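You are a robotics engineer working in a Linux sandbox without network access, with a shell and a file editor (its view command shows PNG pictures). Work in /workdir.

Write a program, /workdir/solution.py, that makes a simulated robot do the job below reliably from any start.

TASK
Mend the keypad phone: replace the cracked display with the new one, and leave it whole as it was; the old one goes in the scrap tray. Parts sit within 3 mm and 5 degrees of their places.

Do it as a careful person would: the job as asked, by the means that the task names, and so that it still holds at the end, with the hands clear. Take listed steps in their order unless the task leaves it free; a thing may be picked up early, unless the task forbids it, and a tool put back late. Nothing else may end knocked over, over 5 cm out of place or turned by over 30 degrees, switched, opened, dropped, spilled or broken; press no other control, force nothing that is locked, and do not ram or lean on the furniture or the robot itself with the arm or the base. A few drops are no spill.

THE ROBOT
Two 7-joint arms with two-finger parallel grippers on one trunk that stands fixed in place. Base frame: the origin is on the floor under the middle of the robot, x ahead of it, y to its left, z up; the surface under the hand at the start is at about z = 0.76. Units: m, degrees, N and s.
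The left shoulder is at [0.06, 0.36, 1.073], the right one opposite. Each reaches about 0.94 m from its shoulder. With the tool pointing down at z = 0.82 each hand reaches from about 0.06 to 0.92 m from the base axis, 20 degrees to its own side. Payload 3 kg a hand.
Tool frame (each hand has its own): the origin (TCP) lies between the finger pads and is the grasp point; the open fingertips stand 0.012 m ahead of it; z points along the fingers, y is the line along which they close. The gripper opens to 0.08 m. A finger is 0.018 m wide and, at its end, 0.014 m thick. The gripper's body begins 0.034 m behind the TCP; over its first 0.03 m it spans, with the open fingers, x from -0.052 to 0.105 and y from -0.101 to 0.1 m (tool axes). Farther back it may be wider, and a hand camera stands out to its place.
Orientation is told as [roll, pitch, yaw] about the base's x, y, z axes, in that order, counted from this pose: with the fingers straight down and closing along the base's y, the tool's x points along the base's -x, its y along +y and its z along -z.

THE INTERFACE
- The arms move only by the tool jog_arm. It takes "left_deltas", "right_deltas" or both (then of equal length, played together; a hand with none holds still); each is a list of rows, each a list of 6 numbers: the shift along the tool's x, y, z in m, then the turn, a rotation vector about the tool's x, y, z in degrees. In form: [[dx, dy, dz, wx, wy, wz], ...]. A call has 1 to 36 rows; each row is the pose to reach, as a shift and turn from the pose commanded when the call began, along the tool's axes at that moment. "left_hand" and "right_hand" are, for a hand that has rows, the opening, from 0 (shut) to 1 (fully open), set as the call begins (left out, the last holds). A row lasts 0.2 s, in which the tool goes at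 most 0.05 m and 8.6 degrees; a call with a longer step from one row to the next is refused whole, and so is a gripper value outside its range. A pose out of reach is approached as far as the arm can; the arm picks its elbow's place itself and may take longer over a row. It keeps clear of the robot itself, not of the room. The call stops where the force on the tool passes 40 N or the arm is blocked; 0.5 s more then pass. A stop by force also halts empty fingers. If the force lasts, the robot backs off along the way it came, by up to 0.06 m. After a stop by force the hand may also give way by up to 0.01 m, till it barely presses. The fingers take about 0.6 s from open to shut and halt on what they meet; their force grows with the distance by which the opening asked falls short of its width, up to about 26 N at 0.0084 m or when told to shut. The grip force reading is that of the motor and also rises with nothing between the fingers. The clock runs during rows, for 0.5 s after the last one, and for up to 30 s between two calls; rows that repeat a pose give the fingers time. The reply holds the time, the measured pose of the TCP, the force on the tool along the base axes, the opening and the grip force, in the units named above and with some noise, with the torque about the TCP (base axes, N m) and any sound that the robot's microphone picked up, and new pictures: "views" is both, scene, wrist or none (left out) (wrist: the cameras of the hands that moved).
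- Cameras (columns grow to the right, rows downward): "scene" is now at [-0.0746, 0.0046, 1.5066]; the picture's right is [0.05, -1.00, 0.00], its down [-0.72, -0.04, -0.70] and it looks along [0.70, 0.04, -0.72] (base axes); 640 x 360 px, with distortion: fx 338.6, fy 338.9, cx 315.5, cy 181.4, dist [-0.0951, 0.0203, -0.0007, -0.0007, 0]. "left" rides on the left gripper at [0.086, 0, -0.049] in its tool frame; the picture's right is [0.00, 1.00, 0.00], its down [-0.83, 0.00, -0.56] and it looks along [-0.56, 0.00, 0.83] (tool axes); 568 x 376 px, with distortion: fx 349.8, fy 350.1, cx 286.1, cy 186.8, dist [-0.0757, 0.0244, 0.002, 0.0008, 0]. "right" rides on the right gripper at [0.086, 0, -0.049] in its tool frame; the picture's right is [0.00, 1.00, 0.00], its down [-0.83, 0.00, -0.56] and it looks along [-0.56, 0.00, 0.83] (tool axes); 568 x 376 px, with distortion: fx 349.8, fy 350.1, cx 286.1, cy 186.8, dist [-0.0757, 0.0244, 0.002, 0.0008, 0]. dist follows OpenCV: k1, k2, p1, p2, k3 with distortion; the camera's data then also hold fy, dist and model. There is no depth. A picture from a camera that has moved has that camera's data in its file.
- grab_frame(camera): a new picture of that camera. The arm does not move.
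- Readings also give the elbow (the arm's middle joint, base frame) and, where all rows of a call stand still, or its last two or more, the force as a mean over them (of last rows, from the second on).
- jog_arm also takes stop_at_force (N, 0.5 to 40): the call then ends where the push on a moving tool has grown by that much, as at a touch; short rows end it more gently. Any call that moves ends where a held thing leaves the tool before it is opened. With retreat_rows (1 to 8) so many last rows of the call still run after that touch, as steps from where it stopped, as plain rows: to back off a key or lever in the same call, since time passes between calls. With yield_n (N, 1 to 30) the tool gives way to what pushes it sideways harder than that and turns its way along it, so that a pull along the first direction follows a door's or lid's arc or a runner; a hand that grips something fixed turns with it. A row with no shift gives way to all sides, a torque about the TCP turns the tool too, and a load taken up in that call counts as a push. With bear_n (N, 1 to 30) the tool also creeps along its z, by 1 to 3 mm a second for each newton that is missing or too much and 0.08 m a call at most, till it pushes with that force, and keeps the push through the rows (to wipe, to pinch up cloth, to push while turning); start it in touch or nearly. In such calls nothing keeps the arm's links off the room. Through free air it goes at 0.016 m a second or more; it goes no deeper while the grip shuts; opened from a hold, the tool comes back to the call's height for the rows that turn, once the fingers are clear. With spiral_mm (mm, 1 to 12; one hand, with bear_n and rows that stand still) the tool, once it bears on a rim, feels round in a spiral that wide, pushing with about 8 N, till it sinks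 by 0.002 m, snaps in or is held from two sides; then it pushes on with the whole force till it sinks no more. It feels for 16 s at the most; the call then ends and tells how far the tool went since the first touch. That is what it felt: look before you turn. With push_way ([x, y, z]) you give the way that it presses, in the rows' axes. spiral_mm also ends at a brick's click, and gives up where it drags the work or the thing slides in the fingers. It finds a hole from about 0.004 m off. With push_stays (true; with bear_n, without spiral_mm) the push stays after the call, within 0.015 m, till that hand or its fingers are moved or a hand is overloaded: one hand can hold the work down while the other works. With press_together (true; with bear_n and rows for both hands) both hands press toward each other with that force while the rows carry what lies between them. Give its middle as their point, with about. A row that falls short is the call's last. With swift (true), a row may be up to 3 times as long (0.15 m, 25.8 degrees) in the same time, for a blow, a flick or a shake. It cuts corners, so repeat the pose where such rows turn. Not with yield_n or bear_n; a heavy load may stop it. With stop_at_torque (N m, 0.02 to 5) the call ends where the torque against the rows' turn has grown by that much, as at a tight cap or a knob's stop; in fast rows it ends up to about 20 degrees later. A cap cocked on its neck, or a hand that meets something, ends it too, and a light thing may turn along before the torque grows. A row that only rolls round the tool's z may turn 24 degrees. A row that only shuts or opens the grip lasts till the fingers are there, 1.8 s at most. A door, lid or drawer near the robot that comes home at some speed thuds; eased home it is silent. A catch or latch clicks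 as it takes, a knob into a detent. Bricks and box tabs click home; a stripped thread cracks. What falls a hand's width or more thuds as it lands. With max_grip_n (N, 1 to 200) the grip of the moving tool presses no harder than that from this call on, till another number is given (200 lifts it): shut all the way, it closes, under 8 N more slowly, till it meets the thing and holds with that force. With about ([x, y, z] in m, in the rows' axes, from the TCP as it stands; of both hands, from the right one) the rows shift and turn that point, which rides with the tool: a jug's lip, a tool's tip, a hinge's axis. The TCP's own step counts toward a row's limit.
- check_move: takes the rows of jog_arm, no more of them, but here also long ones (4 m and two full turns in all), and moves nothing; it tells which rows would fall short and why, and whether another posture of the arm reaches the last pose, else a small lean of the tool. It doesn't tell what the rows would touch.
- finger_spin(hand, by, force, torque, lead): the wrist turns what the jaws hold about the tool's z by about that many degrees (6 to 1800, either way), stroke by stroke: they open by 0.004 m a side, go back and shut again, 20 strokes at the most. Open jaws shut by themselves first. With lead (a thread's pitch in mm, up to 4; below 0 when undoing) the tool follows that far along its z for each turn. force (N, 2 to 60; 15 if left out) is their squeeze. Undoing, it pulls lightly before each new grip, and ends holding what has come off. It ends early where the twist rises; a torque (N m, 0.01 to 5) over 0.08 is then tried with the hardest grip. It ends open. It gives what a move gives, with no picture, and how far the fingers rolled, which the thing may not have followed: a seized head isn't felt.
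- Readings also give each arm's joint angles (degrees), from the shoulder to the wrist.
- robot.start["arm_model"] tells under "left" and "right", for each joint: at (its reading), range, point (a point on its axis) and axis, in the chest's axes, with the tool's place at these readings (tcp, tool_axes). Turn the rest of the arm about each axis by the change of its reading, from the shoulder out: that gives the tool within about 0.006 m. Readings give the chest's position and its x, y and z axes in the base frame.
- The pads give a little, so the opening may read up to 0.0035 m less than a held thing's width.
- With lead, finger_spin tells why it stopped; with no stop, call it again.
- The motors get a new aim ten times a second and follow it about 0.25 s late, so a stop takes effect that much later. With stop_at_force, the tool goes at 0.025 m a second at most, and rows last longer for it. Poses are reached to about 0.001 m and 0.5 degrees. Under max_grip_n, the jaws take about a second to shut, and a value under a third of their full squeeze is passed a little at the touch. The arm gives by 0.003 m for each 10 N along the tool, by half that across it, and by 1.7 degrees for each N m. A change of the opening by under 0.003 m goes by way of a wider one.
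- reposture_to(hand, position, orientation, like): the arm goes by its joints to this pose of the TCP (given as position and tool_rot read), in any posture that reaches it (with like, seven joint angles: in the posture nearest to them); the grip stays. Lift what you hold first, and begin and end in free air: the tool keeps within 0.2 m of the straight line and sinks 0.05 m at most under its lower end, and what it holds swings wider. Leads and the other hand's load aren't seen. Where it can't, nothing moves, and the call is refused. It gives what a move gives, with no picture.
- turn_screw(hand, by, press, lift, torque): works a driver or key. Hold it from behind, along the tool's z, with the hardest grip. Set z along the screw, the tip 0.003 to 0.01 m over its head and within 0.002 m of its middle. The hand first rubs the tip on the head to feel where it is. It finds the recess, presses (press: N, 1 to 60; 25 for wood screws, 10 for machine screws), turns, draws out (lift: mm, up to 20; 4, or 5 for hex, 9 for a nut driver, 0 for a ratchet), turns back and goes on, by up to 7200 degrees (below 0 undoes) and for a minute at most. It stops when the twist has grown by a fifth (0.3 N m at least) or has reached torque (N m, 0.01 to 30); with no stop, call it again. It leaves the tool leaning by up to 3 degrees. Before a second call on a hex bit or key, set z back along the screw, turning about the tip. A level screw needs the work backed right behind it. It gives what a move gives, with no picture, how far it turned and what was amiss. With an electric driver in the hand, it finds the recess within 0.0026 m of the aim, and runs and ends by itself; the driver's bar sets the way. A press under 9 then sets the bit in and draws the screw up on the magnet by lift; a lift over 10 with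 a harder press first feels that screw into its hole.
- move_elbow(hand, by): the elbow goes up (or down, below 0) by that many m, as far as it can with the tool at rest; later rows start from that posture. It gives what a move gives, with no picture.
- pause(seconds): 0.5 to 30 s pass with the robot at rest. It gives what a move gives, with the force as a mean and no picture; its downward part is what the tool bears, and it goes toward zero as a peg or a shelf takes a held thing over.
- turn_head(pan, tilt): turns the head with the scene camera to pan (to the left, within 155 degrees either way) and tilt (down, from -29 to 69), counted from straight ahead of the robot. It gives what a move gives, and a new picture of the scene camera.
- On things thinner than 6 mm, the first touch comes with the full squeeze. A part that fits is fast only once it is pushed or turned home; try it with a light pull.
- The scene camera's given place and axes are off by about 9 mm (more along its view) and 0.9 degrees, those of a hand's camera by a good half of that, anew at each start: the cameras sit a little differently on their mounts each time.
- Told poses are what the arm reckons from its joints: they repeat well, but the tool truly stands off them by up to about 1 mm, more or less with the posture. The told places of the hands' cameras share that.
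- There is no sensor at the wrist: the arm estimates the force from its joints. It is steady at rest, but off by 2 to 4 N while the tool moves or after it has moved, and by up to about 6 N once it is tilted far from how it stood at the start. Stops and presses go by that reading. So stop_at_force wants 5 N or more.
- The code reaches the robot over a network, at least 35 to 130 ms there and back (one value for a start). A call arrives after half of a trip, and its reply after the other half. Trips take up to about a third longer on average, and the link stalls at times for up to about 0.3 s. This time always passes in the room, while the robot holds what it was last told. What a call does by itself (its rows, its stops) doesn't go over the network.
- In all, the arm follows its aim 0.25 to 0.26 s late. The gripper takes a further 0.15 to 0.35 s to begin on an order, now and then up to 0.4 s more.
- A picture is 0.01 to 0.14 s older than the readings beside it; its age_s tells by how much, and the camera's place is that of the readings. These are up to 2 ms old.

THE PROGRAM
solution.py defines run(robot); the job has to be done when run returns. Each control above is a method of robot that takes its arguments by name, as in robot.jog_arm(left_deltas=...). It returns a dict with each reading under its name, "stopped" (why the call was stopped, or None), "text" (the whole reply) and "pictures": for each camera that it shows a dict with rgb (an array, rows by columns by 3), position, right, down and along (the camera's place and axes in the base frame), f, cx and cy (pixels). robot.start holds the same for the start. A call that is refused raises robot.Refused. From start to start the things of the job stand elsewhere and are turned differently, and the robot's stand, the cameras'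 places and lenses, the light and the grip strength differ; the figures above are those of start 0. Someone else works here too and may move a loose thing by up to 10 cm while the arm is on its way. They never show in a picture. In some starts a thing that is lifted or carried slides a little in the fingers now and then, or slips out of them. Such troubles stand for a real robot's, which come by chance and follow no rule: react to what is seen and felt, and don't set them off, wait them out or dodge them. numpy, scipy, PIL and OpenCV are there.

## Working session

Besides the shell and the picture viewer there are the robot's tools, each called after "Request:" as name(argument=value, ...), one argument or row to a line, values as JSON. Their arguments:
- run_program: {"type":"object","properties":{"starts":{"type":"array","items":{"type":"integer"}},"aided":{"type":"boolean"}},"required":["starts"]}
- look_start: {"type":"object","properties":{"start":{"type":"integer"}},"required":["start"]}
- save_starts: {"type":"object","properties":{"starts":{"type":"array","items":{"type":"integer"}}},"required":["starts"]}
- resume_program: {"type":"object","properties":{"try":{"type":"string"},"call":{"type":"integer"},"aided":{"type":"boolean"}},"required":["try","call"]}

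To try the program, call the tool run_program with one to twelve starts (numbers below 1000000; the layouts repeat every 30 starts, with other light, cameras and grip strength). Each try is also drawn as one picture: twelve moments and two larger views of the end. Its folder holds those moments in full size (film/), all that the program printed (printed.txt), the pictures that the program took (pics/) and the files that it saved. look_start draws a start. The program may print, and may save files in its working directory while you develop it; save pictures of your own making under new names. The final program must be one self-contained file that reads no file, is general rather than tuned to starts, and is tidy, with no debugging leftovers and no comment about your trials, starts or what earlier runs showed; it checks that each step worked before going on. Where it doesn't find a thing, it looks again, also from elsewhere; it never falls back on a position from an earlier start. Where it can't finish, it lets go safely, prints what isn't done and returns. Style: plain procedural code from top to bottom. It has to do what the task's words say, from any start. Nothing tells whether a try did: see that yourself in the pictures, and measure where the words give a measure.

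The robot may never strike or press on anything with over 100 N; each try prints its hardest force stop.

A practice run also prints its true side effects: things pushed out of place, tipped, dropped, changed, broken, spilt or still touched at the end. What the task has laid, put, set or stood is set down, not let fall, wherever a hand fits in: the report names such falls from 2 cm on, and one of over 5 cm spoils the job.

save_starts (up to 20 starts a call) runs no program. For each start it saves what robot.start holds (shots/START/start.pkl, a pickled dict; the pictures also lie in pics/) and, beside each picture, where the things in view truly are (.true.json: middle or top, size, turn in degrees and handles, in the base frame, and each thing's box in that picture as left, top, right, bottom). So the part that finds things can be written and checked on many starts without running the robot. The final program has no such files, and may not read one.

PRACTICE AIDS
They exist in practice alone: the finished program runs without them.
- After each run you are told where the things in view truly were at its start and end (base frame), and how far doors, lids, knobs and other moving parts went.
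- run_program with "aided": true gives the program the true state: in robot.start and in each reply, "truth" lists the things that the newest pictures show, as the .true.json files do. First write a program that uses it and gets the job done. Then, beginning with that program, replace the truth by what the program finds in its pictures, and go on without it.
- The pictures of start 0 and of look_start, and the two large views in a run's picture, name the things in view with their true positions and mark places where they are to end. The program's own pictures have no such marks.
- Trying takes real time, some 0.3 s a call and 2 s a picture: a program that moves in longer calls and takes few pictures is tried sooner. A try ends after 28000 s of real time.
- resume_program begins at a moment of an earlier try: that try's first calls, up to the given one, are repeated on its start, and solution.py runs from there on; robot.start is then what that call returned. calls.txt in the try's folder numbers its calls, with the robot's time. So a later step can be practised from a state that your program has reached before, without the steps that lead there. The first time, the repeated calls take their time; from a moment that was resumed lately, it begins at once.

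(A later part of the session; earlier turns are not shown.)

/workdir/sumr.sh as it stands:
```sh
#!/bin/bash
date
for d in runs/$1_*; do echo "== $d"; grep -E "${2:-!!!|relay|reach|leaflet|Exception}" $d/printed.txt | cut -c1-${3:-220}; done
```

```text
hover torch bumper t292.6 [0.549 0.186 0.828] at [0.5488, 0.1862, 0.8279] [0.1, -0.3, -0.2] F [-0.9, -0.1, -0.4] gap 0.0706 0.1  
at torch bumper t295.6 [0.549 0.186 0.778] at [0.5494, 0.1858, 0.7782] [0.1, 0.0, 0.2] F [-0.2, -0.1, 1.1] gap 0.0706 0.1  
   TRUE torch bumper [0.549, 0.186, 0.77] -90.0 0 [0.76, 0.779]
   in hand [-0.1  0.  -6.8] -90.0 0 0.0584
held torch bumper t300.3 [0.549 0.186 0.825] at [0.5487, 0.1861, 0.8246] [0.0, 0.0, 0.2] F [0.1, -0.7, 0.7] gap 0.0584 41.2  
   in hand [ 0.3 -0.1 -6.6] -90.0 0 0.0584
over torch bumper t302.9 [0.752 0.045 0.825] at [0.6227, 0.045, 0.8257] [0.1, 0.8, 0.2] F [-3.2, -0.4, 5.1] gap 0.0584 41.1 stopped in row 4 (left hand): the force on the tool passed its limit at 40 N (the readings are from after the stop); the commanded pose is now the measured one ['heard: snap', 'stops so far: 1, the hardest at 40 N']
   in hand [-1.7  0.  -5.7] -89.0 6 0.0584
!!! SLID torch bumper 302.9 [-1.6  0.   1.1] 6 0.0584
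down torch bumper t304.0 [0.7537 0.045  0.799 ] at [0.6237, 0.045, 0.8254] [0.2, 0.9, 0.1] F [-0.5, 0.4, 1.0] gap 0.0587 40.8 TOUCH ['heard: pop', 'stops so far: 1, the hardest at 40 N']
   in hand [-1.7  0.  -6.4] -89.0 6 0.0587
press t305.8 [0.6227 0.045  0.8225] at [0.623, 0.045, 0.8248] [0.1, 0.8, 0.1] F [-3.0, 1.1, 7.1] gap 0.0587 41.4  ['heard: snap', 'stops so far: 1, the hardest at 40 N']
left torch bumper t310.2 [0.7527 0.045  0.833 ] at [0.7526, 0.0457, 0.8311] [0.3, 0.5, 0.1] F [-1.2, -0.8, -0.5] gap 0.0667 0.0  ['stops so far: 1, the hardest at 40 N']
   TRUE torch bumper [0.568, 0.047, 0.767] -78.0 90 [0.76, 0.774]
   error torch bumper [-183.    2.  -25.]
final t311.8 [0.6647 0.045  0.8947] at [0.6649, 0.0453, 0.8937] [0.1, 0.1, 0.0] F [-0.1, 1.3, -0.3] gap 0.0667 0.0  ['stops so far: 1, the hardest at 40 N']

start 7: the program ran to its end; ended at 310 s after 173 calls; force stops 0; side effects: none; picture: runs/011_start7/film.png
truly, at the start (base frame, m): new display middle [0.66, 0.092, 0.776], turned -81.0 degrees; steel bezel middle [0.762, 0.195, 0.794], turned -90.0 degrees; keypad middle [0.71, 0.195, 0.796], turned -90.0 degrees; phone chassis middle [0.74, 0.195, 0.786], turned -90.0 degrees; front shell middle [0.74, 0.195, 0.794], turned -90.0 degrees; torch bumper middle [0.801, 0.195, 0.795], turned -90.0 degrees; plain bumper middle [0.678, 0.195, 0.794], turned -90.0 degrees; cracked display middle [0.766, 0.195, 0.793], turned -90.0 degrees; scrap top [0.675, -0.071, 0.764], turned -68.0 degrees; scrap tray middle [0.675, -0.071, 0.77], turned -68.0 degrees; leaflet middle [0.782, 0.573, 0.862], turned -80.0 degrees; display rest middle [0.66, 0.092, 0.766], turned -81.0 degrees; charging plug middle [0.723, -0.18,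 0.763], turned -90.0 degrees; charging cable middle [0.691, -0.263, 0.763]
truly, at the end (base frame, m): new display middle [0.765, 0.195, 0.793], turned -90.0 degrees; steel bezel middle [0.761, 0.195, 0.794], turned -90.0 degrees; keypad middle [0.71, 0.195, 0.796], turned -90.0 degrees; front shell middle [0.74, 0.195, 0.794], turned -90.0 degrees; torch bumper middle [0.801, 0.195, 0.795], turned -90.0 degrees; plain bumper middle [0.678, 0.195, 0.795], turned -89.0 degrees; cracked display middle [0.675, -0.072, 0.766], turned -68.0 degrees; scrap top [0.675, -0.071, 0.764], turned -68.0 degrees; charging cable middle [0.691, -0.263, 0.763]; bench charger middle [0.79, -0.41, 0.777], turned -90.0 degrees; leaflet middle [0.782, 0.573, 0.862], turned -80.0 degrees; charging plug middle [0.723, -0.18, 0.763], turned -90.0 degrees; display rest middle [0.66, 0.092, 0.766], turned -81.0 degrees
 0.0] F [-0.2, -2.9, 3.3] gap 0.0711 0.1  
at plain bumper t267.4 [0.546 0.334 0.778] at [0.5455, 0.334, 0.7787] [-0.2, -0.1, 0.0] F [0.1, -1.5, 3.8] gap 0.0711 0.1  
   TRUE plain bumper [0.546, 0.334, 0.768] -90.0 0 [0.76, 0.777]
   in hand [ 0.2 -1.1 -8.5] -90.0 1 0.0584
held plain bumper t272.0 [0.546 0.334 0.825] at [0.5456, 0.334, 0.8256] [-0.2, -0.1, -0.1] F [1.8, -0.9, 1.1] gap 0.0584 38.8  
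   in hand [ 0.4 -1.  -8.6] -90.0 1 0.0584
over plain bumper t274.8 [0.677 0.195 0.825] at [0.6777, 0.1953, 0.8247] [0.1, -0.1, 0.0] F [0.7, -0.4, 2.6] gap 0.0584 38.7  
   in hand [-0.7 -1.3 -8.7] -90.0 1 0.0584
down plain bumper t276.6 [0.6777 0.1963 0.799 ] at [0.6774, 0.1953, 0.8161] [0.1, 0.0, 0.0] F [0.7, -1.3, 3.6] gap 0.0584 39.1 TOUCH 
   in hand [-0.4 -1.3 -8.1] -90.0 1 0.0584
press t278.4 [0.6785 0.1955 0.8131] at [0.678, 0.195, 0.816] [0.4, 0.0, 0.3] F [-3.8, -1.2, 10.1] gap 0.0584 38.8  
left plain bumper t281.4 [0.6787 0.1963 0.833 ] at [0.6784, 0.1964, 0.8328] [0.4, 0.0, 0.3] F [2.1, -0.8, 1.6] gap 0.0665 0.1  
   TRUE plain bumper [0.678, 0.195, 0.795] -89.0 0 [0.786, 0.803]
   error plain bumper [0. 0. 1.]
===== torch bumper
hover torch bumper t284.4 [0.6   0.334 0.828] at [0.6003, 0.3335, 0.8272] [-0.2, 0.0, -0.2] F [0.8, -1.9, 3.1] gap 0.0707 0.1  
at torch bumper t287.3 [0.6   0.334 0.778] at [0.5998, 0.3338, 0.7779] [-0.2, 0.0, -0.2] F [0.2, -3.1, 3.4] gap 0.0707 0.1  
   TRUE torch bumper [0.6, 0.334, 0.77] -90.0 0 [0.76, 0.779]
   in hand [-0.3 -0.9 -8.1] -90.0 0 0.0584
held torch bumper t291.7 [0.6   0.334 0.825] at [0.6, 0.3338, 0.8251] [-0.2, 0.0, 0.2] F [0.3, -1.2, 2.5] gap 0.0584 39.1  
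   in hand [ 0.  -0.8 -8.1] -90.0 0 0.0584
over torch bumper t295.1 [0.802 0.195 0.825] at [0.802, 0.1958, 0.8244] [0.1, 0.1, 0.3] F [0.4, -1.1, 2.0] gap 0.0584 38.7  
   in hand [ 0.  -0.8 -7.4] -90.0 0 0.0584
down torch bumper t298.2 [0.802 0.195 0.799] at [0.8017, 0.1958, 0.8033] [-0.1, 0.0, 0.3] F [-1.5, -0.3, 4.5] gap 0.0584 39.5 TOUCH ['heard: snap']
   in hand [ 0.3 -0.8 -8.3] -90.0 0 0.0584
press t300.0 [0.801  0.1951 0.8003] at [0.8014, 0.1958, 0.8032] [-0.1, 0.0, 0.3] F [-2.8, 1.3, 8.5] gap 0.0584 39.3  
left torch bumper t303.7 [0.801 0.195 0.833] at [0.8015, 0.1949, 0.8337] [-0.1, 0.0, 0.3] F [1.7, -1.7, 3.6] gap 0.0675 0.1  
   TRUE torch bumper [0.801, 0.195, 0.795] -90.0 0 [0.785, 0.805]
   error torch bumper [0. 0. 0.]
final t305.3 [0.7147 0.195  0.8947] at [0.7151, 0.1953, 0.8947] [0.2, 0.1, -0.2] F [-0.1, -0.5, 3.3] gap 0.0675 0.2

start 8: the program ran to its end; ended at 279 s after 156 calls; force stops 1, the hardest at 40 N; side effects: none; picture: runs/011_start8/film.png
truly, at the start (base frame, m): new display middle [0.802, 0.109, 0.776], turned -90.0 degrees; steel bezel middle [0.812, 0.245, 0.794], turned -90.0 degrees; keypad middle [0.76, 0.245, 0.796], turned -90.0 degrees; phone chassis middle [0.79, 0.245, 0.786], turned -90.0 degrees; front shell middle [0.79, 0.245, 0.794], turned -90.0 degrees; torch bumper middle [0.851, 0.245, 0.795], turned -90.0 degrees; plain bumper middle [0.728, 0.245, 0.794], turned -90.0 degrees; cracked display middle [0.816, 0.245, 0.793], turned -90.0 degrees; scrap top [0.627, 0.111, 0.764], turned -99.0 degrees; charging plug middle [0.773, -0.13, 0.763], turned -90.0 degrees; scrap tray middle [0.627, 0.111, 0.77], turned -99.0 degrees; charging cable middle [0.741, -0.213, 0.763]; display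 rest middle [0.802, 0.109, 0.766], turned -90.0 degrees; phone with a flat battery middle [0.9, -0.06, 0.764], turned 90.0 degrees; spare battery middle [0.915, 0.01, 0.763], turned -90.0 degrees; spare battery middle [0.915, 0.075, 0.763], turned -90.0 degrees
truly, at the end (base frame, m): new display middle [0.815, 0.245, 0.793], turned -90.0 degrees; steel bezel middle [0.811, 0.245, 0.794], turned -90.0 degrees; keypad middle [0.76, 0.245, 0.796], turned -90.0 degrees; phone chassis middle [0.79, 0.245, 0.786], turned -90.0 degrees; front shell middle [0.791, 0.245, 0.794], turned -90.0 degrees; torch bumper middle [0.713, 0.245, 0.794], turned -92.0 degrees; plain bumper middle [0.729, 0.242, 0.8], turned -91.0 degrees; cracked display middle [0.627, 0.111, 0.766], turned -99.0 degrees; scrap top [0.626, 0.111, 0.764], turned -99.0 degrees; scrap tray middle [0.626, 0.111, 0.77], turned -99.0 degrees; charging cable middle [0.741, -0.213, 0.763]
0.0586 43.0  
   in hand [ 0.   0.  -8.3] -90.0 1 0.0586
over plain bumper t244.8 [0.727 0.245 0.825] at [0.7265, 0.2448, 0.8251] [0.2, 0.1, -0.2] F [0.1, 1.7, 2.5] gap 0.0586 42.7  
   in hand [ 0.5  0.2 -8.1] -90.0 1 0.0586
down plain bumper t246.8 [0.727 0.245 0.799] at [0.7276, 0.244, 0.8166] [0.2, 0.1, -0.2] F [0.1, 0.8, 3.1] gap 0.0586 43.2 TOUCH 
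   in hand [ 0.4  0.  -8.6] -90.0 1 0.0586
press t248.6 [0.7278 0.2449 0.8136] at [0.7276, 0.2439, 0.8164] [0.4, 0.0, 0.0] F [-3.1, 0.9, 8.9] gap 0.0586 43.1  
left plain bumper t251.8 [0.728 0.245 0.833] at [0.728, 0.2448, 0.8325] [0.0, -0.1, 0.0] F [0.2, 0.2, 0.4] gap 0.0676 0.1  
   TRUE plain bumper [0.728, 0.242, 0.801] -90.0 15 [0.784, 0.817]
   error plain bumper [ 0. -3. -1.]
===== torch bumper
hover torch bumper t254.5 [0.6498 0.385  0.828 ] at [0.65, 0.3847, 0.8291] [0.1, -0.9, 0.0] F [-0.9, -0.3, 1.7] gap 0.0704 0.1  
at torch bumper t257.5 [0.6498 0.385  0.7781] at [0.6502, 0.3849, 0.7782] [0.1, -0.9, 0.0] F [-0.4, 1.4, 1.6] gap 0.0704 0.1  
   TRUE torch bumper [0.65, 0.385, 0.77] -90.0 0 [0.76, 0.779]
   in hand [ 0.2  0.2 -7.8] -90.0 1 0.0583
held torch bumper t262.1 [0.6498 0.385  0.8251] at [0.6498, 0.3847, 0.8247] [0.1, -0.9, 0.0] F [-0.4, 0.8, 0.9] gap 0.0583 43.4  
   in hand [ 0.2  0.3 -7.7] -90.0 1 0.0583
over torch bumper t264.6 [0.8518 0.245  0.8251] at [0.7172, 0.2451, 0.8256] [-0.1, -0.4, -0.4] F [-5.1, -0.3, 3.6] gap 0.0586 43.4 stopped in row 3 (left hand): the force on the tool passed its limit at 40 N (the readings are from after the stop); the commanded pose is now the measured one ['stops so far: 1, the hardest at 40 N']
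   in hand [-0.2 -0.1 -7.6] -90.0 1 0.0586
down torch bumper t265.7 [0.8518 0.245  0.7991] at [0.7177, 0.2452, 0.8256] [-0.2, -0.5, -0.3] F [-1.2, -0.2, 0.9] gap 0.0583 43.3 TOUCH ['heard: pop', 'stops so far: 1, the hardest at 40 N']
   in hand [-0.7 -0.2 -7.6] -90.0 1 0.0583
press t267.4 [0.7167 0.2451 0.8225] at [0.7165, 0.245, 0.8228] [-0.2, -0.5, -0.3] F [-1.1, -1.1, 1.4] gap 0.0583 43.1  ['stops so far: 1, the hardest at 40 N']
left torch bumper t271.3 [0.8508 0.245  0.8331] at [0.8505, 0.2451, 0.8321] [0.0, -0.8, 0.1] F [0.2, 1.2, 2.0] gap 0.0673 0.1  ['stops so far: 1, the hardest at 40 N']
   TRUE torch bumper [0.713, 0.245, 0.794] -92.0 0 [0.784, 0.804]
   error torch bumper [-138.    0.   -1.]
final t272.9 [0.7647 0.245  0.8947] at [0.7646, 0.2453, 0.8943] [0.0, 0.3, -0.3] F [0.1, -0.3, 1.4] gap 0.0673 0.1  ['stops so far: 1, the hardest at 40 N']

start 9: the program ran to its end; ended at 330 s after 173 calls; force stops 0; side effects: none; picture: runs/011_start9/film.png
truly, at the start (base frame, m): new display middle [0.786, -0.009, 0.776], turned -89.0 degrees; steel bezel middle [0.812, 0.145, 0.794], turned -90.0 degrees; keypad middle [0.76, 0.145, 0.796], turned -90.0 degrees; phone chassis middle [0.79, 0.145, 0.786], turned -90.0 degrees; front shell middle [0.79, 0.145, 0.794], turned -90.0 degrees; torch bumper middle [0.851, 0.145, 0.795], turned -90.0 degrees; plain bumper middle [0.728, 0.145, 0.794], turned -90.0 degrees; cracked display middle [0.816, 0.145, 0.793], turned -90.0 degrees; scrap top [0.718, -0.133, 0.764], turned -68.0 degrees; scrap tray middle [0.718, -0.133, 0.77], turned -68.0 degrees; charging plug middle [0.773, -0.23, 0.763], turned -90.0 degrees; charging cable middle [0.741, -0.313, 0.763]; display rest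 middle [0.786, -0.009, 0.766], turned -89.0 degrees; phone with a flat battery middle [0.9, -0.16, 0.764], turned 90.0 degrees; spare battery middle [0.915, -0.09, 0.763], turned -90.0 degrees; spare battery middle [0.915, -0.025, 0.763], turned -90.0 degrees
truly, at the end (base frame, m): new display middle [0.816, 0.145, 0.793], turned -90.0 degrees; steel bezel middle [0.811, 0.145, 0.794], turned -90.0 degrees; keypad middle [0.76, 0.144, 0.796], turned -90.0 degrees; front shell middle [0.79, 0.145, 0.794], turned -90.0 degrees; torch bumper middle [0.851, 0.145, 0.795], turned -90.0 degrees; plain bumper middle [0.728, 0.145, 0.794], turned -90.0 degrees; cracked display middle [0.719, -0.132, 0.766], turned -68.0 degrees; scrap top [0.718, -0.133, 0.764], turned -68.0 degrees; charging cable middle [0.741, -0.313, 0.763]; scrap tray middle [0.718, -0.133, 0.77], turned -68.0 degrees
r t281.9 [0.596 0.285 0.778] at [0.5964, 0.285, 0.7771] [0.0, -0.3, -0.1] F [1.2, -0.9, 1.2] gap 0.0709 0.1  
   TRUE plain bumper [0.596, 0.285, 0.768] -90.0 0 [0.76, 0.777]
   in hand [ 0.  -0.8 -7.4] -90.0 1 0.0585
held plain bumper t286.7 [0.596 0.285 0.825] at [0.596, 0.285, 0.8247] [-0.1, 0.1, -0.1] F [0.5, -1.1, -1.9] gap 0.0585 41.1  
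   in hand [ 0.  -1.  -7.7] -90.0 1 0.0585
over plain bumper t291.1 [0.727 0.145 0.825] at [0.7268, 0.1455, 0.8253] [-0.1, 0.1, -0.1] F [0.2, 0.4, -1.2] gap 0.0585 41.3  
   in hand [-0.8 -0.5 -7.3] -90.0 1 0.0585
down plain bumper t294.9 [0.727 0.145 0.799] at [0.7285, 0.1455, 0.8011] [-0.5, -0.3, -0.1] F [0.8, -2.0, -0.2] gap 0.0585 41.0 TOUCH ['heard: snap']
   in hand [-0.5 -0.5 -7.1] -90.0 0 0.0585
press t296.7 [0.728  0.145  0.7981] at [0.7285, 0.1455, 0.8011] [-0.5, -0.3, -0.1] F [-7.6, -0.1, 8.1] gap 0.0585 40.9  
left plain bumper t300.3 [0.728 0.145 0.833] at [0.7289, 0.1461, 0.833] [-0.5, -0.3, -0.1] F [1.3, -0.3, -0.7] gap 0.0675 0.1  
   TRUE plain bumper [0.728, 0.145, 0.794] -90.0 0 [0.785, 0.802]
   error plain bumper [0. 0. 0.]
===== torch bumper
hover torch bumper t303.2 [0.6477 0.285  0.828 ] at [0.6479, 0.2856, 0.828] [-0.2, -6.1, -0.1] F [0.1, -1.4, -0.5] gap 0.0705 0.0  
at torch bumper t306.2 [0.6477 0.285  0.7786] at [0.6479, 0.2845, 0.7784] [-0.2, -6.1, -0.1] F [0.1, -0.6, -0.7] gap 0.0705 0.0  
   TRUE torch bumper [0.649, 0.285, 0.77] -90.0 0 [0.76, 0.779]
   in hand [ 0.7 -1.1 -8.1] -90.0 1 0.0585
held torch bumper t311.0 [0.6477 0.285  0.8256] at [0.648, 0.2851, 0.8259] [0.1, -6.0, -0.1] F [-1.0, -0.7, -0.4] gap 0.0585 40.3  
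   in hand [ 1.  -1.1 -7.9] -90.0 1 0.0585
over torch bumper t314.6 [0.8507 0.145  0.8256] at [0.8515, 0.1451, 0.8251] [0.1, -6.0, -0.1] F [-1.5, -1.7, -0.7] gap 0.0585 40.9  
   in hand [ 0.5 -1.1 -8.1] -90.0 1 0.0585
down torch bumper t318.0 [0.8507 0.145  0.7996] at [0.8513, 0.1449, 0.8031] [-0.1, -6.0, -0.1] F [-3.3, -0.5, 0.5] gap 0.0585 41.6 TOUCH ['heard: snap']
   in hand [ 0.7 -0.9 -7.1] -90.0 0 0.0585
press t319.9 [0.8498 0.145  0.8001] at [0.8511, 0.1449, 0.803] [-0.1, -6.0, -0.1] F [-5.0, 0.2, 5.5] gap 0.0585 40.6  
left torch bumper t323.9 [0.8497 0.145  0.8336] at [0.8504, 0.145, 0.8337] [-0.1, -6.0, -0.1] F [0.8, 0.1, -2.0] gap 0.0675 0.0  
   TRUE torch bumper [0.851, 0.145, 0.795] -90.0 0 [0.785, 0.805]
   error torch bumper [0. 0. 0.]
final t325.5 [0.7647 0.145  0.8947] at [0.765, 0.1451, 0.8944] [0.3, 0.1, -0.1] F [0.5, -0.7, -1.5] gap 0.0675 0.0

start 10: the program ran to its end; ended at 300 s after 167 calls; force stops 0; side effects: none; picture: runs/011_start10/film.png
truly, at the start (base frame, m): new display middle [0.644, -0.03, 0.776], turned -89.0 degrees; steel bezel middle [0.762, 0.145, 0.794], turned -90.0 degrees; keypad middle [0.71, 0.145, 0.796], turned -90.0 degrees; phone chassis middle [0.74, 0.145, 0.786], turned -90.0 degrees; front shell middle [0.74, 0.145, 0.794], turned -90.0 degrees; torch bumper middle [0.801, 0.145, 0.795], turned -90.0 degrees; plain bumper middle [0.678, 0.145, 0.794], turned -90.0 degrees; cracked display middle [0.766, 0.145, 0.793], turned -90.0 degrees; scrap top [0.575, 0.155, 0.764], turned -157.0 degrees; display rest middle [0.644, -0.03, 0.766], turned -89.0 degrees; scrap tray middle [0.575, 0.155, 0.77], turned -157.0 degrees; charging plug middle [0.723, -0.23, 0.763], turned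 -90.0 degrees; charging cable middle [0.691, -0.313, 0.763]; phone with a flat battery middle [0.85, -0.16, 0.764], turned 90.0 degrees; spare battery middle [0.865, -0.09, 0.763], turned -90.0 degrees; spare battery middle [0.865, -0.025, 0.763], turned -90.0 degrees
truly, at the end (base frame, m): new display middle [0.766, 0.145, 0.793], turned -90.0 degrees; steel bezel middle [0.762, 0.145, 0.794], turned -90.0 degrees; keypad middle [0.71, 0.145, 0.796], turned -90.0 degrees; front shell middle [0.74, 0.145, 0.794], turned -90.0 degrees; torch bumper middle [0.802, 0.148, 0.802], turned -90.0 degrees; plain bumper middle [0.678, 0.145, 0.794], turned -90.0 degrees; cracked display middle [0.575, 0.155, 0.766], turned -67.0 degrees; scrap top [0.575, 0.155, 0.764], turned -157.0 degrees; charging cable middle [0.691, -0.313, 0.763]; scrap tray middle [0.575, 0.155, 0.77], turned -157.0 degrees; leaflet middle [0.793, 0.421, 0.862], turned -95.0 degrees; charging plug middle [0.723, -0.23, 0.763], turned -90.0 degrees; bench charger middle [0.79, -0.46, 0.777], turned -90.0 degrees
ap 0.0714 0.0  
at plain bumper t255.4 [0.546 0.285 0.778] at [0.5462, 0.285, 0.7784] [-0.1, -0.1, 0.2] F [-0.7, -0.1, 0.3] gap 0.0714 0.1  
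   TRUE plain bumper [0.546, 0.285, 0.768] -90.0 0 [0.76, 0.777]
   in hand [-0.5  0.1 -8.2] -90.0 0 0.0586
held plain bumper t260.0 [0.546 0.285 0.825] at [0.5458, 0.2847, 0.8246] [-0.1, -0.1, -0.1] F [-0.3, -1.9, -1.4] gap 0.0586 31.7  
   in hand [-0.8  0.3 -8.6] -90.0 0 0.0586
over plain bumper t262.7 [0.677 0.145 0.825] at [0.6766, 0.1449, 0.8243] [0.0, 0.0, 0.0] F [-0.6, -1.8, -1.7] gap 0.0586 31.8  
   in hand [-0.6  0.1 -8.3] -90.0 0 0.0586
down plain bumper t266.1 [0.677 0.145 0.799] at [0.6785, 0.1448, 0.8023] [0.1, 0.0, -0.1] F [1.7, -1.0, -0.2] gap 0.0586 32.0 TOUCH ['heard: snap']
   in hand [-0.5  0.2 -8.3] -90.0 0 0.0586
press t267.8 [0.678  0.145  0.7993] at [0.6785, 0.1447, 0.8022] [0.1, 0.1, -0.1] F [-5.8, 0.2, 8.0] gap 0.0586 31.4  
left plain bumper t271.3 [0.678 0.145 0.833] at [0.6792, 0.1449, 0.8333] [0.1, 0.0, -0.1] F [-1.3, -1.1, -0.5] gap 0.0666 0.1  
   TRUE plain bumper [0.678, 0.145, 0.794] -90.0 0 [0.785, 0.802]
   error plain bumper [0. 0. 0.]
===== torch bumper
hover torch bumper t274.0 [0.6   0.285 0.828] at [0.5998, 0.2847, 0.8283] [0.1, -0.1, 0.0] F [-0.3, -1.9, -0.6] gap 0.0706 0.0  
at torch bumper t277.0 [0.6   0.285 0.778] at [0.6005, 0.2851, 0.7782] [0.1, -0.1, -0.1] F [-0.1, -1.5, -0.7] gap 0.0706 0.1  
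   TRUE torch bumper [0.6, 0.285, 0.77] -90.0 0 [0.76, 0.779]
   in hand [-0.6 -0.4 -8.5] -90.0 0 0.0586
held torch bumper t281.7 [0.6   0.285 0.825] at [0.5999, 0.2851, 0.8244] [0.0, 0.3, 0.0] F [-1.9, -0.2, -0.4] gap 0.0586 32.0  
   in hand [ 0.1 -0.1 -8.4] -90.0 0 0.0586
over torch bumper t285.9 [0.802 0.145 0.825] at [0.8023, 0.1464, 0.8252] [-0.1, -0.2, 0.0] F [-0.7, -0.8, -0.4] gap 0.0586 31.8  
   in hand [-0.3 -0.4 -8.2] -90.0 0 0.0586
down torch bumper t287.9 [0.802 0.145 0.799] at [0.8028, 0.1462, 0.8176] [-0.1, -0.2, 0.0] F [-1.0, -1.5, -0.1] gap 0.0586 32.0 TOUCH 
   in hand [ 0.2 -0.2 -8.6] -90.0 0 0.0586
press t289.7 [0.8011 0.1455 0.8146] at [0.8023, 0.1461, 0.8174] [-0.3, -0.3, 0.1] F [1.3, -1.2, 4.8] gap 0.0586 31.8  
left torch bumper t293.6 [0.801 0.145 0.833] at [0.8014, 0.1447, 0.8328] [0.1, -0.2, 0.1] F [-1.0, -0.9, 0.1] gap 0.0666 0.0  
   TRUE torch bumper [0.802, 0.148, 0.802] -90.0 15 [0.784, 0.819]
   error torch bumper [ 1.  3. -1.]
final t295.2 [0.7147 0.145  0.8947] at [0.7147, 0.1449, 0.8944] [-0.1, -0.1, 0.1] F [-0.7, -1.8, 0.1] gap 0.0666 0.1

start 11: the program ran to its end; ended at 188 s after 103 calls; force stops 0; side effects: none; picture: runs/011_start11/film.png
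truly, at the start (base frame, m): new display middle [0.765, -0.039, 0.776], turned -87.0 degrees; steel bezel middle [0.762, 0.095, 0.794], turned -90.0 degrees; keypad middle [0.71, 0.095, 0.796], turned -90.0 degrees; phone chassis middle [0.74, 0.095, 0.786], turned -90.0 degrees; front shell middle [0.74, 0.095, 0.794], turned -90.0 degrees; torch bumper middle [0.801, 0.095, 0.795], turned -90.0 degrees; plain bumper middle [0.678, 0.095, 0.794], turned -90.0 degrees; cracked display middle [0.766, 0.095, 0.793], turned -90.0 degrees; scrap top [0.617, -0.104, 0.764], turned -116.0 degrees; scrap tray middle [0.617, -0.104, 0.77], turned -116.0 degrees; charging plug middle [0.723, -0.28, 0.763], turned -90.0 degrees; charging cable middle [0.691, -0.363, 0.763]; phone with a flat battery middle [0.85, -0.21, 0.764], turned 90.0 degrees; display rest middle [0.765, -0.039, 0.766], turned -87.0 degrees; spare battery middle [0.865, -0.14, 0.763], turned -90.0 degrees; spare battery middle [0.865, -0.075, 0.763], turned -90.0 degrees
truly, at the end (base frame, m): new display middle [0.766, 0.095, 0.793], turned -90.0 degrees; steel bezel middle [0.573, 0.395, 0.769], turned -83.0 degrees; keypad middle [0.569, 0.42, 0.765], turned -90.0 degrees; phone chassis middle [0.74, 0.095, 0.786], turned -90.0 degrees; front shell middle [0.586, 0.33, 0.765], turned -90.0 degrees; torch bumper middle [0.599, 0.234, 0.77], turned -90.0 degrees; plain bumper middle [0.546, 0.234, 0.768], turned -90.0 degrees; cracked display middle [0.617, -0.104, 0.766], turned -116.0 degrees; scrap top [0.617, -0.104, 0.764], turned -116.0 degrees; display rest middle [0.765, -0.039, 0.766], turned -87.0 degrees; spare battery middle [0.865, -0.01, 0.763], turned -90.0 degrees; spare battery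 middle [0.865, -0.075, 0.763], turned -90.0 degrees; scrap tray middle [0.617, -0.104, 0.77], turned -116.0 degrees; spare battery middle [0.865, -0.14, 0.763], turned -90.0 degrees; charging cable middle [0.691, -0.363, 0.763]; phone with a flat battery middle [0.85, -0.21, 0.764], turned 90.0 degrees
ew display t157.7 [ 0.764  -0.0391  0.8218] at [0.7636, -0.0392, 0.822] [-0.1, -4.9, 3.0] F [0.0, 0.5, 0.0] gap 0.039 22.9  
   in hand [  0.4  -0.8 -13. ] -87.0 1 0.039
over new display t159.5 [0.765  0.095  0.8218] at [0.7646, 0.0952, 0.8218] [0.2, -5.2, 0.1] F [-0.2, 1.1, -0.4] gap 0.039 23.1  
   in hand [  0.4  -1.2 -12.8] -90.0 1 0.039
down new display t162.3 [0.7656 0.0962 0.8015] at [0.7653, 0.0958, 0.8057] [0.2, -5.1, 0.1] F [0.2, -0.8, 1.4] gap 0.039 22.9 TOUCH 
   in hand [ -0.3  -0.8 -12.7] -90.0 0 0.039
press t164.1 [0.7654 0.096  0.8027] at [0.7655, 0.0957, 0.8056] [0.3, -5.0, 0.0] F [-1.8, 0.5, 6.1] gap 0.039 23.1  
left new display t167.3 [0.7656 0.0962 0.8355] at [0.7656, 0.0958, 0.8352] [0.2, -5.1, 0.1] F [0.1, 1.1, 0.7] gap 0.048 0.1  
   TRUE new display [0.766, 0.095, 0.793] -90.0 0 [0.791, 0.796]
   error new display [0.  0.  0.3]
===== steel bezel
hover steel bezel t171.9 [0.5695 0.505  0.828 ] at [0.5703, 0.5056, 0.8276] [0.0, 0.1, 0.0] F [0.6, -1.1, -0.3] gap 0.056 0.1  
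at steel bezel t175.2 [0.5695 0.505  0.773 ] at [0.57, 0.5053, 0.7733] [0.0, 0.1, 0.0] F [-0.8, -0.2, 0.1] gap 0.056 0.0  
   TRUE steel bezel [0.565, 0.505, 0.762] -90.0 0 [0.76, 0.764]
   in hand [ -4.3  -0.1 -11.1] -90.0 0 0.0429
held steel bezel t180.2 [0.5695 0.505  0.82  ] at [0.5692, 0.505, 0.8196] [0.0, 0.1, 0.0] F [-0.5, 0.3, 0.9] gap 0.0429 22.7  
   in hand [ -5.2   0.  -10.6] -90.0 0 0.0429
over steel bezel t184.7 [0.766 0.095 0.82 ] at [0.7662, 0.0994, 0.8196] [0.2, 0.1, 0.2] F [-0.4, -0.3, 0.1] gap 0.0 18.0  
   in hand [-193.2  295.6  -50.6] -83.0 14 0.0
!!! SLID steel bezel 184.7 [-188.9  295.7  -39.5] 14 0.0
!!! LOST steel bezel 184.7 {'name': 'steel bezel', 'centre': [0.573, 0.395, 0.769], 'size': [0.044, 0.064, 0.004], 'yaw': -83.0, 'tilt': 14, 'foot_top_z': [0.76, 0.778]}
lost steel bezel t187.8 [0.7361 0.0972 0.9098] at [0.7365, 0.0999, 0.9094] [0.1, 0.1, 0.2] F [0.4, 1.6, 0.0] gap 0.08 0.1  
!!! lies {'name': 'steel bezel', 'centre': [0.573, 0.395, 0.769], 'size': [0.044, 0.064, 0.004], 'yaw': -83.0, 'tilt': 14, 'foot_top_z': [0.76, 0.778]}
!!! FAIL h,A,0.807-T[2,3],dx,hold=2,views='wrist',tag='over '+name); inhand(h,name)
                                                                   ~~~~~~^^^^^^^^
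  File "solution.py", line 93, in inhand
    if G.last[h+'_finger_gap']<0.03: print('!!! LOST',name,G.last['time_s'],t); raise Lost()
                                                                                ^^^^^^^^^^^^
<run_path>.Lost

start 12: the program ran to its end; ended at 302 s after 164 calls; force stops 1, the hardest at 40 N; side effects: none; picture: runs/011_start12/film.png
truly, at the start (base frame, m): new display middle [0.692, 0.092, 0.776], turned -56.0 degrees; steel bezel middle [0.762, 0.195, 0.794], turned -90.0 degrees; keypad middle [0.71, 0.195, 0.796], turned -90.0 degrees; phone chassis middle [0.74, 0.195, 0.786], turned -90.0 degrees; front shell middle [0.74, 0.195, 0.794], turned -90.0 degrees; torch bumper middle [0.801, 0.195, 0.795], turned -90.0 degrees; plain bumper middle [0.678, 0.195, 0.794], turned -90.0 degrees; cracked display middle [0.766, 0.195, 0.793], turned -90.0 degrees; scrap top [0.62, -0.049, 0.764], turned -92.0 degrees; charging plug middle [0.723, -0.18, 0.763], turned -90.0 degrees; scrap tray middle [0.62, -0.049, 0.77], turned -92.0 degrees; charging cable middle [0.691, -0.263, 0.763]; phone with a flat battery middle [0.85, -0.11, 0.764], turned 90.0 degrees; spare battery middle [0.865, -0.04, 0.763], turned -90.0 degrees; display rest middle [0.692, 0.092, 0.766], turned -56.0 degrees; spare battery middle [0.865, 0.025, 0.763], turned -90.0 degrees
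truly, at the end (base frame, m): new display middle [0.766, 0.195, 0.793], turned -90.0 degrees; steel bezel middle [0.762, 0.195, 0.794], turned -90.0 degrees; keypad middle [0.71, 0.195, 0.796], turned -90.0 degrees; phone chassis middle [0.74, 0.195, 0.786], turned -90.0 degrees; front shell middle [0.74, 0.195, 0.794], turned -90.0 degrees; torch bumper middle [0.603, 0.199, 0.77], turned -84.0 degrees; plain bumper middle [0.683, 0.194, 0.802], turned -95.0 degrees; cracked display middle [0.619, -0.051, 0.766], turned -92.0 degrees; scrap top [0.621, -0.049, 0.764], turned -92.0 degrees; charging cable middle [0.691, -0.263, 0.763]; leaflet middle [0.779, 0.54, 0.862], turned -82.0 degrees; bench charger middle [0.79, -0.41, 0.777], turned -90.0 degrees; charging plug middle [0.723, -0.18, 0.763], turned -90.0 degrees
42.2  
   in hand [ 0.  -1.2 -7.7] -90.0 1 0.0585
over plain bumper t267.9 [0.677 0.195 0.825] at [0.6766, 0.1942, 0.8247] [0.0, 0.1, -0.3] F [-0.9, 2.2, -2.1] gap 0.0585 42.3  
   in hand [ 0.4 -1.2 -6.7] -90.0 1 0.0585
down plain bumper t269.9 [0.6766 0.1962 0.799 ] at [0.6765, 0.1951, 0.8148] [0.1, 0.1, -0.3] F [-1.3, 2.3, 1.0] gap 0.0585 42.2 TOUCH 
   in hand [-0.5 -2.1 -6.8] -90.0 1 0.0585
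press t271.7 [0.6777 0.1952 0.8118] at [0.6771, 0.1949, 0.8145] [0.3, 0.0, -0.1] F [-2.7, 0.8, 7.0] gap 0.0585 42.1  
left plain bumper t274.8 [0.6776 0.1962 0.833 ] at [0.6775, 0.1956, 0.8324] [-0.1, -0.1, -0.1] F [0.3, 2.3, -1.8] gap 0.0675 0.1  
   TRUE plain bumper [0.677, 0.194, 0.803] -90.0 10 [0.79, 0.817]
   error plain bumper [-1. -1.  5.]
===== torch bumper
hover torch bumper t277.7 [0.601 0.334 0.828] at [0.6011, 0.3347, 0.829] [0.0, 0.3, -0.1] F [-1.8, 0.8, -0.2] gap 0.0705 0.0  
at torch bumper t280.8 [0.601 0.334 0.778] at [0.601, 0.3341, 0.7781] [0.1, 0.0, -0.1] F [-2.3, 0.5, 0.9] gap 0.0705 0.0  
   TRUE torch bumper [0.601, 0.334, 0.77] -90.0 0 [0.76, 0.779]
   in hand [-0.1 -1.  -7.4] -90.0 1 0.0585
held torch bumper t285.5 [0.601 0.334 0.825] at [0.6011, 0.3338, 0.8252] [0.1, 0.0, -0.1] F [-0.6, 3.9, -0.4] gap 0.0585 42.2  
   in hand [-0.1 -0.8 -7.2] -90.0 1 0.0585
over torch bumper t288.2 [0.802 0.195 0.825] at [0.6746, 0.1954, 0.8256] [-0.1, 0.5, 0.0] F [-1.8, 1.3, 1.6] gap 0.0585 42.2 stopped in row 4 (left hand): the force on the tool passed its limit at 40 N (the readings are from after the stop); the commanded pose is now the measured one ['heard: pop', 'stops so far: 1, the hardest at 40 N']
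   in hand [-0.6 -1.4 -6.6] -90.0 1 0.0585
down torch bumper t289.4 [0.8026 0.1964 0.799 ] at [0.6757, 0.1952, 0.8261] [0.0, 0.5, 0.1] F [-2.0, 0.5, -1.0] gap 0.0585 42.0 TOUCH ['stops so far: 1, the hardest at 40 N']
   in hand [-0.7 -1.2 -7.1] -90.0 1 0.0585
press t291.2 [0.6746 0.1954 0.8224] at [0.6746, 0.1955, 0.8244] [0.0, 0.5, 0.1] F [-2.4, 1.7, 4.7] gap 0.0585 41.6  ['heard: snap', 'stops so far: 1, the hardest at 40 N']
left torch bumper t296.0 [0.8016 0.1964 0.833 ] at [0.8014, 0.1963, 0.8328] [0.2, 0.3, 0.0] F [-2.6, 1.6, -1.9] gap 0.0675 0.1  ['stops so far: 1, the hardest at 40 N']
   TRUE torch bumper [0.603, 0.199, 0.77] -84.0 0 [0.76, 0.779]
   error torch bumper [-198.    4.  -25.]
final t297.7 [0.7147 0.195  0.8947] at [0.7143, 0.1948, 0.8941] [0.1, 0.1, 0.1] F [1.0, 1.5, 0.5] gap 0.0675 0.1  ['stops so far: 1, the hardest at 40 N']

start 13: the program ran to its end; ended at 286 s after 156 calls; force stops 0; side effects: none; picture: runs/011_start13/film.png
truly, at the start (base frame, m): new display middle [0.724, 0.042, 0.776], turned -119.0 degrees; steel bezel middle [0.812, 0.145, 0.794], turned -90.0 degrees; keypad middle [0.76, 0.145, 0.796], turned -90.0 degrees; phone chassis middle [0.79, 0.145, 0.786], turned -90.0 degrees; front shell middle [0.79, 0.145, 0.794], turned -90.0 degrees; torch bumper middle [0.851, 0.145, 0.795], turned -90.0 degrees; plain bumper middle [0.728, 0.145, 0.794], turned -90.0 degrees; cracked display middle [0.816, 0.145, 0.793], turned -90.0 degrees; scrap top [0.676, -0.116, 0.764], turned -121.0 degrees; scrap tray middle [0.676, -0.116, 0.77], turned -121.0 degrees; display rest middle [0.724, 0.042, 0.766], turned -119.0 degrees; charging plug middle [0.773, -0.23, 0.763], turned -90.0 degrees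; charging cable middle [0.741, -0.313, 0.763]; leaflet middle [0.834, 0.476, 0.862], turned -79.0 degrees; phone with a flat battery middle [0.9, -0.16, 0.764], turned 90.0 degrees; spare battery middle [0.915, -0.09, 0.763], turned -90.0 degrees
truly, at the end (base frame, m): new display middle [0.816, 0.145, 0.793], turned -90.0 degrees; steel bezel middle [0.812, 0.145, 0.794], turned -90.0 degrees; keypad middle [0.76, 0.145, 0.796], turned -90.0 degrees; front shell middle [0.79, 0.145, 0.794], turned -90.0 degrees; torch bumper middle [0.851, 0.145, 0.795], turned -90.0 degrees; plain bumper middle [0.728, 0.145, 0.794], turned -90.0 degrees; cracked display middle [0.676, -0.115, 0.766], turned -121.0 degrees; scrap top [0.676, -0.116, 0.764], turned -121.0 degrees; charging cable middle [0.741, -0.313, 0.763]; scrap tray middle [0.676, -0.116, 0.77], turned -121.0 degrees; leaflet middle [0.834, 0.476, 0.862], turned -79.0 degrees; charging plug middle [0.773, -0.23, 0.763], turned -90.0 degrees
.0  
at plain bumper t241.4 [0.594 0.285 0.778] at [0.5947, 0.2854, 0.7778] [-0.2, 0.2, -0.1] F [-1.7, -0.1, 1.8] gap 0.0712 0.1  
   TRUE plain bumper [0.594, 0.285, 0.768] -90.0 0 [0.76, 0.777]
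   in hand [ 0.9 -0.2 -8.8] -90.0 0 0.0585
held plain bumper t246.0 [0.594 0.285 0.825] at [0.593, 0.2851, 0.8248] [-0.2, 0.2, -0.1] F [-1.0, 0.2, 0.9] gap 0.0585 31.5  
   in hand [ 1.  -0.1 -8.8] -90.0 0 0.0585
over plain bumper t250.2 [0.727 0.145 0.825] at [0.7272, 0.1447, 0.8244] [0.1, -0.1, 0.0] F [-0.5, -1.0, 2.5] gap 0.0585 31.8  
   in hand [ 0.8  0.3 -8.4] -90.0 0 0.0585
down plain bumper t253.4 [0.727 0.145 0.799] at [0.727, 0.1446, 0.8022] [0.2, 0.1, 0.0] F [-0.3, -0.6, 2.0] gap 0.0585 31.5 TOUCH ['heard: snap']
   in hand [ 1.   0.4 -8.2] -90.0 0 0.0585
press t255.2 [0.728  0.145  0.7992] at [0.727, 0.1446, 0.8022] [0.2, 0.1, 0.0] F [-7.1, 1.3, 8.0] gap 0.0585 31.7  
left plain bumper t258.3 [0.728 0.145 0.833] at [0.7277, 0.1445, 0.8332] [0.2, 0.0, 0.0] F [-0.8, -1.5, 0.9] gap 0.0667 0.0  
   TRUE plain bumper [0.728, 0.145, 0.794] -90.0 0 [0.785, 0.802]
   error plain bumper [0. 0. 0.]
===== torch bumper
hover torch bumper t261.0 [0.6477 0.285  0.828 ] at [0.6474, 0.2852, 0.8284] [-0.2, -6.0, 0.0] F [-0.4, -0.2, 0.6] gap 0.0707 0.0  
at torch bumper t264.0 [0.6477 0.285  0.7786] at [0.6482, 0.2852, 0.7788] [-0.2, -6.0, 0.0] F [-0.3, -0.8, 0.4] gap 0.0707 0.0  
   TRUE torch bumper [0.649, 0.285, 0.77] -90.0 0 [0.76, 0.779]
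   in hand [ 1.7 -0.1 -8.5] -90.0 0 0.0585
held torch bumper t268.0 [0.6477 0.285  0.8256] at [0.648, 0.285, 0.8257] [0.3, -6.0, 0.0] F [-0.6, -0.2, 0.6] gap 0.0585 32.0  
   in hand [ 1.   0.  -8.7] -90.0 0 0.0585
over torch bumper t271.6 [0.8507 0.145  0.8256] at [0.8508, 0.1452, 0.8254] [0.0, -6.0, 0.0] F [-1.4, 1.3, 1.5] gap 0.0585 31.6  
   in hand [ 1.2 -0.2 -8.4] -90.0 0 0.0585
down torch bumper t274.6 [0.8507 0.145  0.7996] at [0.8499, 0.1448, 0.8038] [0.0, -5.9, 0.0] F [-6.3, 1.6, 3.1] gap 0.0585 32.0 TOUCH ['heard: snap']
   in hand [ 1.1  0.2 -8.8] -90.0 0 0.0585
press t276.4 [0.8498 0.145  0.8008] at [0.8491, 0.1447, 0.8036] [0.0, -5.9, 0.0] F [-8.3, 0.1, 4.5] gap 0.0585 31.9  
left torch bumper t279.8 [0.8497 0.145  0.8336] at [0.8498, 0.1446, 0.8338] [0.0, -6.0, 0.0] F [-1.1, 0.6, 0.6] gap 0.0665 0.0  
   TRUE torch bumper [0.851, 0.145, 0.795] -90.0 0 [0.785, 0.805]
   error torch bumper [0. 0. 0.]
final t281.4 [0.7647 0.145  0.8947] at [0.7649, 0.1453, 0.8948] [0.1, -0.2, 0.0] F [-0.8, -0.7, -0.2] gap 0.0665 0.2
```

```bash
cd /workdir; ./sumr.sh 011
```

```text
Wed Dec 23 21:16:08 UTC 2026
== runs/011_start10
leaflet {'name': 'leaflet', 'centre': [0.793, 0.421, 0.862], 'size': [0.32, 0.158, 0.205], 'yaw': -95.0, 'tilt': 0, 'foot_top_z': [0.76, 0.965]}
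!!! SLID steel bezel 117.9 [ 0.6 -1.6 -4.6] 0 0.0
!!! LOST steel bezel 117.9 {'name': 'steel bezel', 'centre': [0.567, 0.554, 0.762], 'size': [0.044, 0.064, 0.004], 'yaw': -90.0, 'tilt': 0, 'foot_top_z': [0.76, 0.764]}
!!! lies {'name': 'steel bezel', 'centre': [0.567, 0.557, 0.762], 'size': [0.044, 0.064, 0.004], 'yaw': -89.0, 'tilt': 0, 'foot_top_z': [0.76, 0.764]}
!!! SLID keypad 220.6 [-0.4 -0.4 -5.2] 2 0.0381
== runs/011_start11
leaflet {'name': 'leaflet', 'centre': [0.78, 0.503, 0.862], 'size': [0.32, 0.158, 0.205], 'yaw': -93.0, 'tilt': 0, 'foot_top_z': [0.76, 0.965]}
!!! SLID plain bumper 36.1 [ 0.9 -0.3 -9.7] 0 0.0579
!!! SLID steel bezel 120.0 [-0.2 -0.2 -3. ] 0 0.0426
!!! SLID steel bezel 184.7 [-188.9  295.7  -39.5] 14 0.0
!!! LOST steel bezel 184.7 {'name': 'steel bezel', 'centre': [0.573, 0.395, 0.769], 'size': [0.044, 0.064, 0.004], 'yaw': -83.0, 'tilt': 14, 'foot_top_z': [0.76, 0.778]}
!!! lies {'name': 'steel bezel', 'centre': [0.573, 0.395, 0.769], 'size': [0.044, 0.064, 0.004], 'yaw': -83.0, 'tilt': 14, 'foot_top_z': [0.76, 0.778]}
!!! FAIL h,A,0.807-T[2,3],dx,hold=2,views='wrist',tag='over '+name); inhand(h,name)
    if G.last[h+'_finger_gap']<0.03: print('!!! LOST',name,G.last['time_s'],t); raise Lost()
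== runs/011_start12
leaflet {'name': 'leaflet', 'centre': [0.779, 0.54, 0.862], 'size': [0.32, 0.158, 0.205], 'yaw': -82.0, 'tilt': 0, 'foot_top_z': [0.76, 0.965]}
!!! SLID torch bumper 56.0 [ 0.   0.  -2.4] 0 0.0585
!!! SLID steel bezel 117.0 [  3.5 -29.2 -36.8] 0 0.0
!!! LOST steel bezel 117.0 {'name': 'steel bezel', 'centre': [0.585, 0.41, 0.773], 'size': [0.044, 0.064, 0.004], 'yaw': -90.0, 'tilt': 0, 'foot_top_z': [0.77, 0.775]}
!!! lies {'name': 'steel bezel', 'centre': [0.585, 0.41, 0.773], 'size': [0.044, 0.064, 0.004], 'yaw': -90.0, 'tilt': 0, 'foot_top_z': [0.77, 0.775]}
== runs/011_start13
leaflet {'name': 'leaflet', 'centre': [0.834, 0.476, 0.862], 'size': [0.32, 0.158, 0.205], 'yaw': -79.0, 'tilt': 0, 'foot_top_z': [0.76, 0.965]}
== runs/011_start4
leaflet {'name': 'leaflet', 'centre': [0.833, 0.509, 0.862], 'size': [0.32, 0.158, 0.205], 'yaw': -76.0, 'tilt': 0, 'foot_top_z': [0.76, 0.965]}
!!! SLID steel bezel 118.6 [  70.3 -408.9  -32.9] 27 0.0
!!! LOST steel bezel 118.6 {'name': 'steel bezel', 'centre': [0.687, 0.196, 0.776], 'size': [0.044, 0.064, 0.004], 'yaw': -90.0, 'tilt': 27, 'foot_top_z': [0.76, 0.793]}
!!! lies {'name': 'steel bezel', 'centre': [0.687, 0.196, 0.776], 'size': [0.044, 0.064, 0.004], 'yaw': -90.0, 'tilt': 27, 'foot_top_z': [0.76, 0.793]}
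!!! FAIL h,A,0.807-T[2,3],dx,hold=2,views='wrist',tag='over '+name); inhand(h,name)
    if G.last[h+'_finger_gap']<0.03: print('!!! LOST',name,G.last['time_s'],t); raise Lost()
== runs/011_start5
leaflet {'name': 'leaflet', 'centre': [0.787, 0.505, 0.862], 'size': [0.32, 0.158, 0.205], 'yaw': -90.0, 'tilt': 0, 'foot_top_z': [0.76, 0.965]}
!!! SLID steel bezel 115.8 [  2.3  -2.4 -47.2] 0 0.0
!!! LOST steel bezel 115.8 {'name': 'steel bezel', 'centre': [0.607, 0.095, 0.762], 'size': [0.044, 0.064, 0.004], 'yaw': -90.0, 'tilt': 0, 'foot_top_z': [0.76, 0.764]}
!!! lies {'name': 'steel bezel', 'centre': [0.607, 0.095, 0.762], 'size': [0.044, 0.064, 0.004], 'yaw': -90.0, 'tilt': 0, 'foot_top_z': [0.76, 0.764]}
!!! SLID steel bezel 130.9 [  1.6 -26.6 -36.3] 0 0.0
!!! LOST steel bezel 130.9 {'name': 'steel bezel', 'centre': [0.58, 0.352, 0.773], 'size': [0.044, 0.064, 0.004], 'yaw': -90.0, 'tilt': 0, 'foot_top_z': [0.77, 0.775]}
!!! lies {'name': 'steel bezel', 'centre': [0.58, 0.352, 0.773], 'size': [0.044, 0.064, 0.004], 'yaw': -90.0, 'tilt': 0, 'foot_top_z': [0.77, 0.775]}
== runs/011_start6
leaflet {'name': 'leaflet', 'centre': [0.732, 0.445, 0.862], 'size': [0.32, 0.158, 0.205], 'yaw': -81.0, 'tilt': 0, 'foot_top_z': [0.76, 0.965]}
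relay
!!! SLID torch bumper 302.9 [-1.6  0.   1.1] 6 0.0584
== runs/011_start7
leaflet {'name': 'leaflet', 'centre': [0.782, 0.573, 0.862], 'size': [0.32, 0.158, 0.205], 'yaw': -80.0, 'tilt': 0, 'foot_top_z': [0.76, 0.965]}
!!! SLID torch bumper 52.6 [ -0.3   0.3 -47.8] 0 0.0486
!!! LOST torch bumper 53.3 {'name': 'torch bumper', 'centre': [0.599, 0.334, 0.77], 'size': [0.059, 0.014, 0.02], 'yaw': -91.0, 'tilt': 0, 'foot_top_z': [0.76, 0.779]}
!!! lies {'name': 'torch bumper', 'centre': [0.599, 0.334, 0.77], 'size': [0.059, 0.014, 0.02], 'yaw': -91.0, 'tilt': 0, 'foot_top_z': [0.76, 0.779]}
!!! SLID steel bezel 190.6 [  2.5   0.1 -46.7] 0 0.0
!!! LOST steel bezel 190.6 {'name': 'steel bezel', 'centre': [0.568, 0.603, 0.762], 'size': [0.044, 0.064, 0.004], 'yaw': -90.0, 'tilt': 0, 'foot_top_z': [0.76, 0.764]}
!!! lies {'name': 'steel bezel', 'centre': [0.568, 0.603, 0.762], 'size': [0.044, 0.064, 0.004], 'yaw': -90.0, 'tilt': 0, 'foot_top_z': [0.76, 0.764]}
== runs/011_start8
leaflet None
== runs/011_start9
leaflet None
relay
!!! SLID keypad 245.4 [-0.8 -0.1 -4.8] 2 0.038
```

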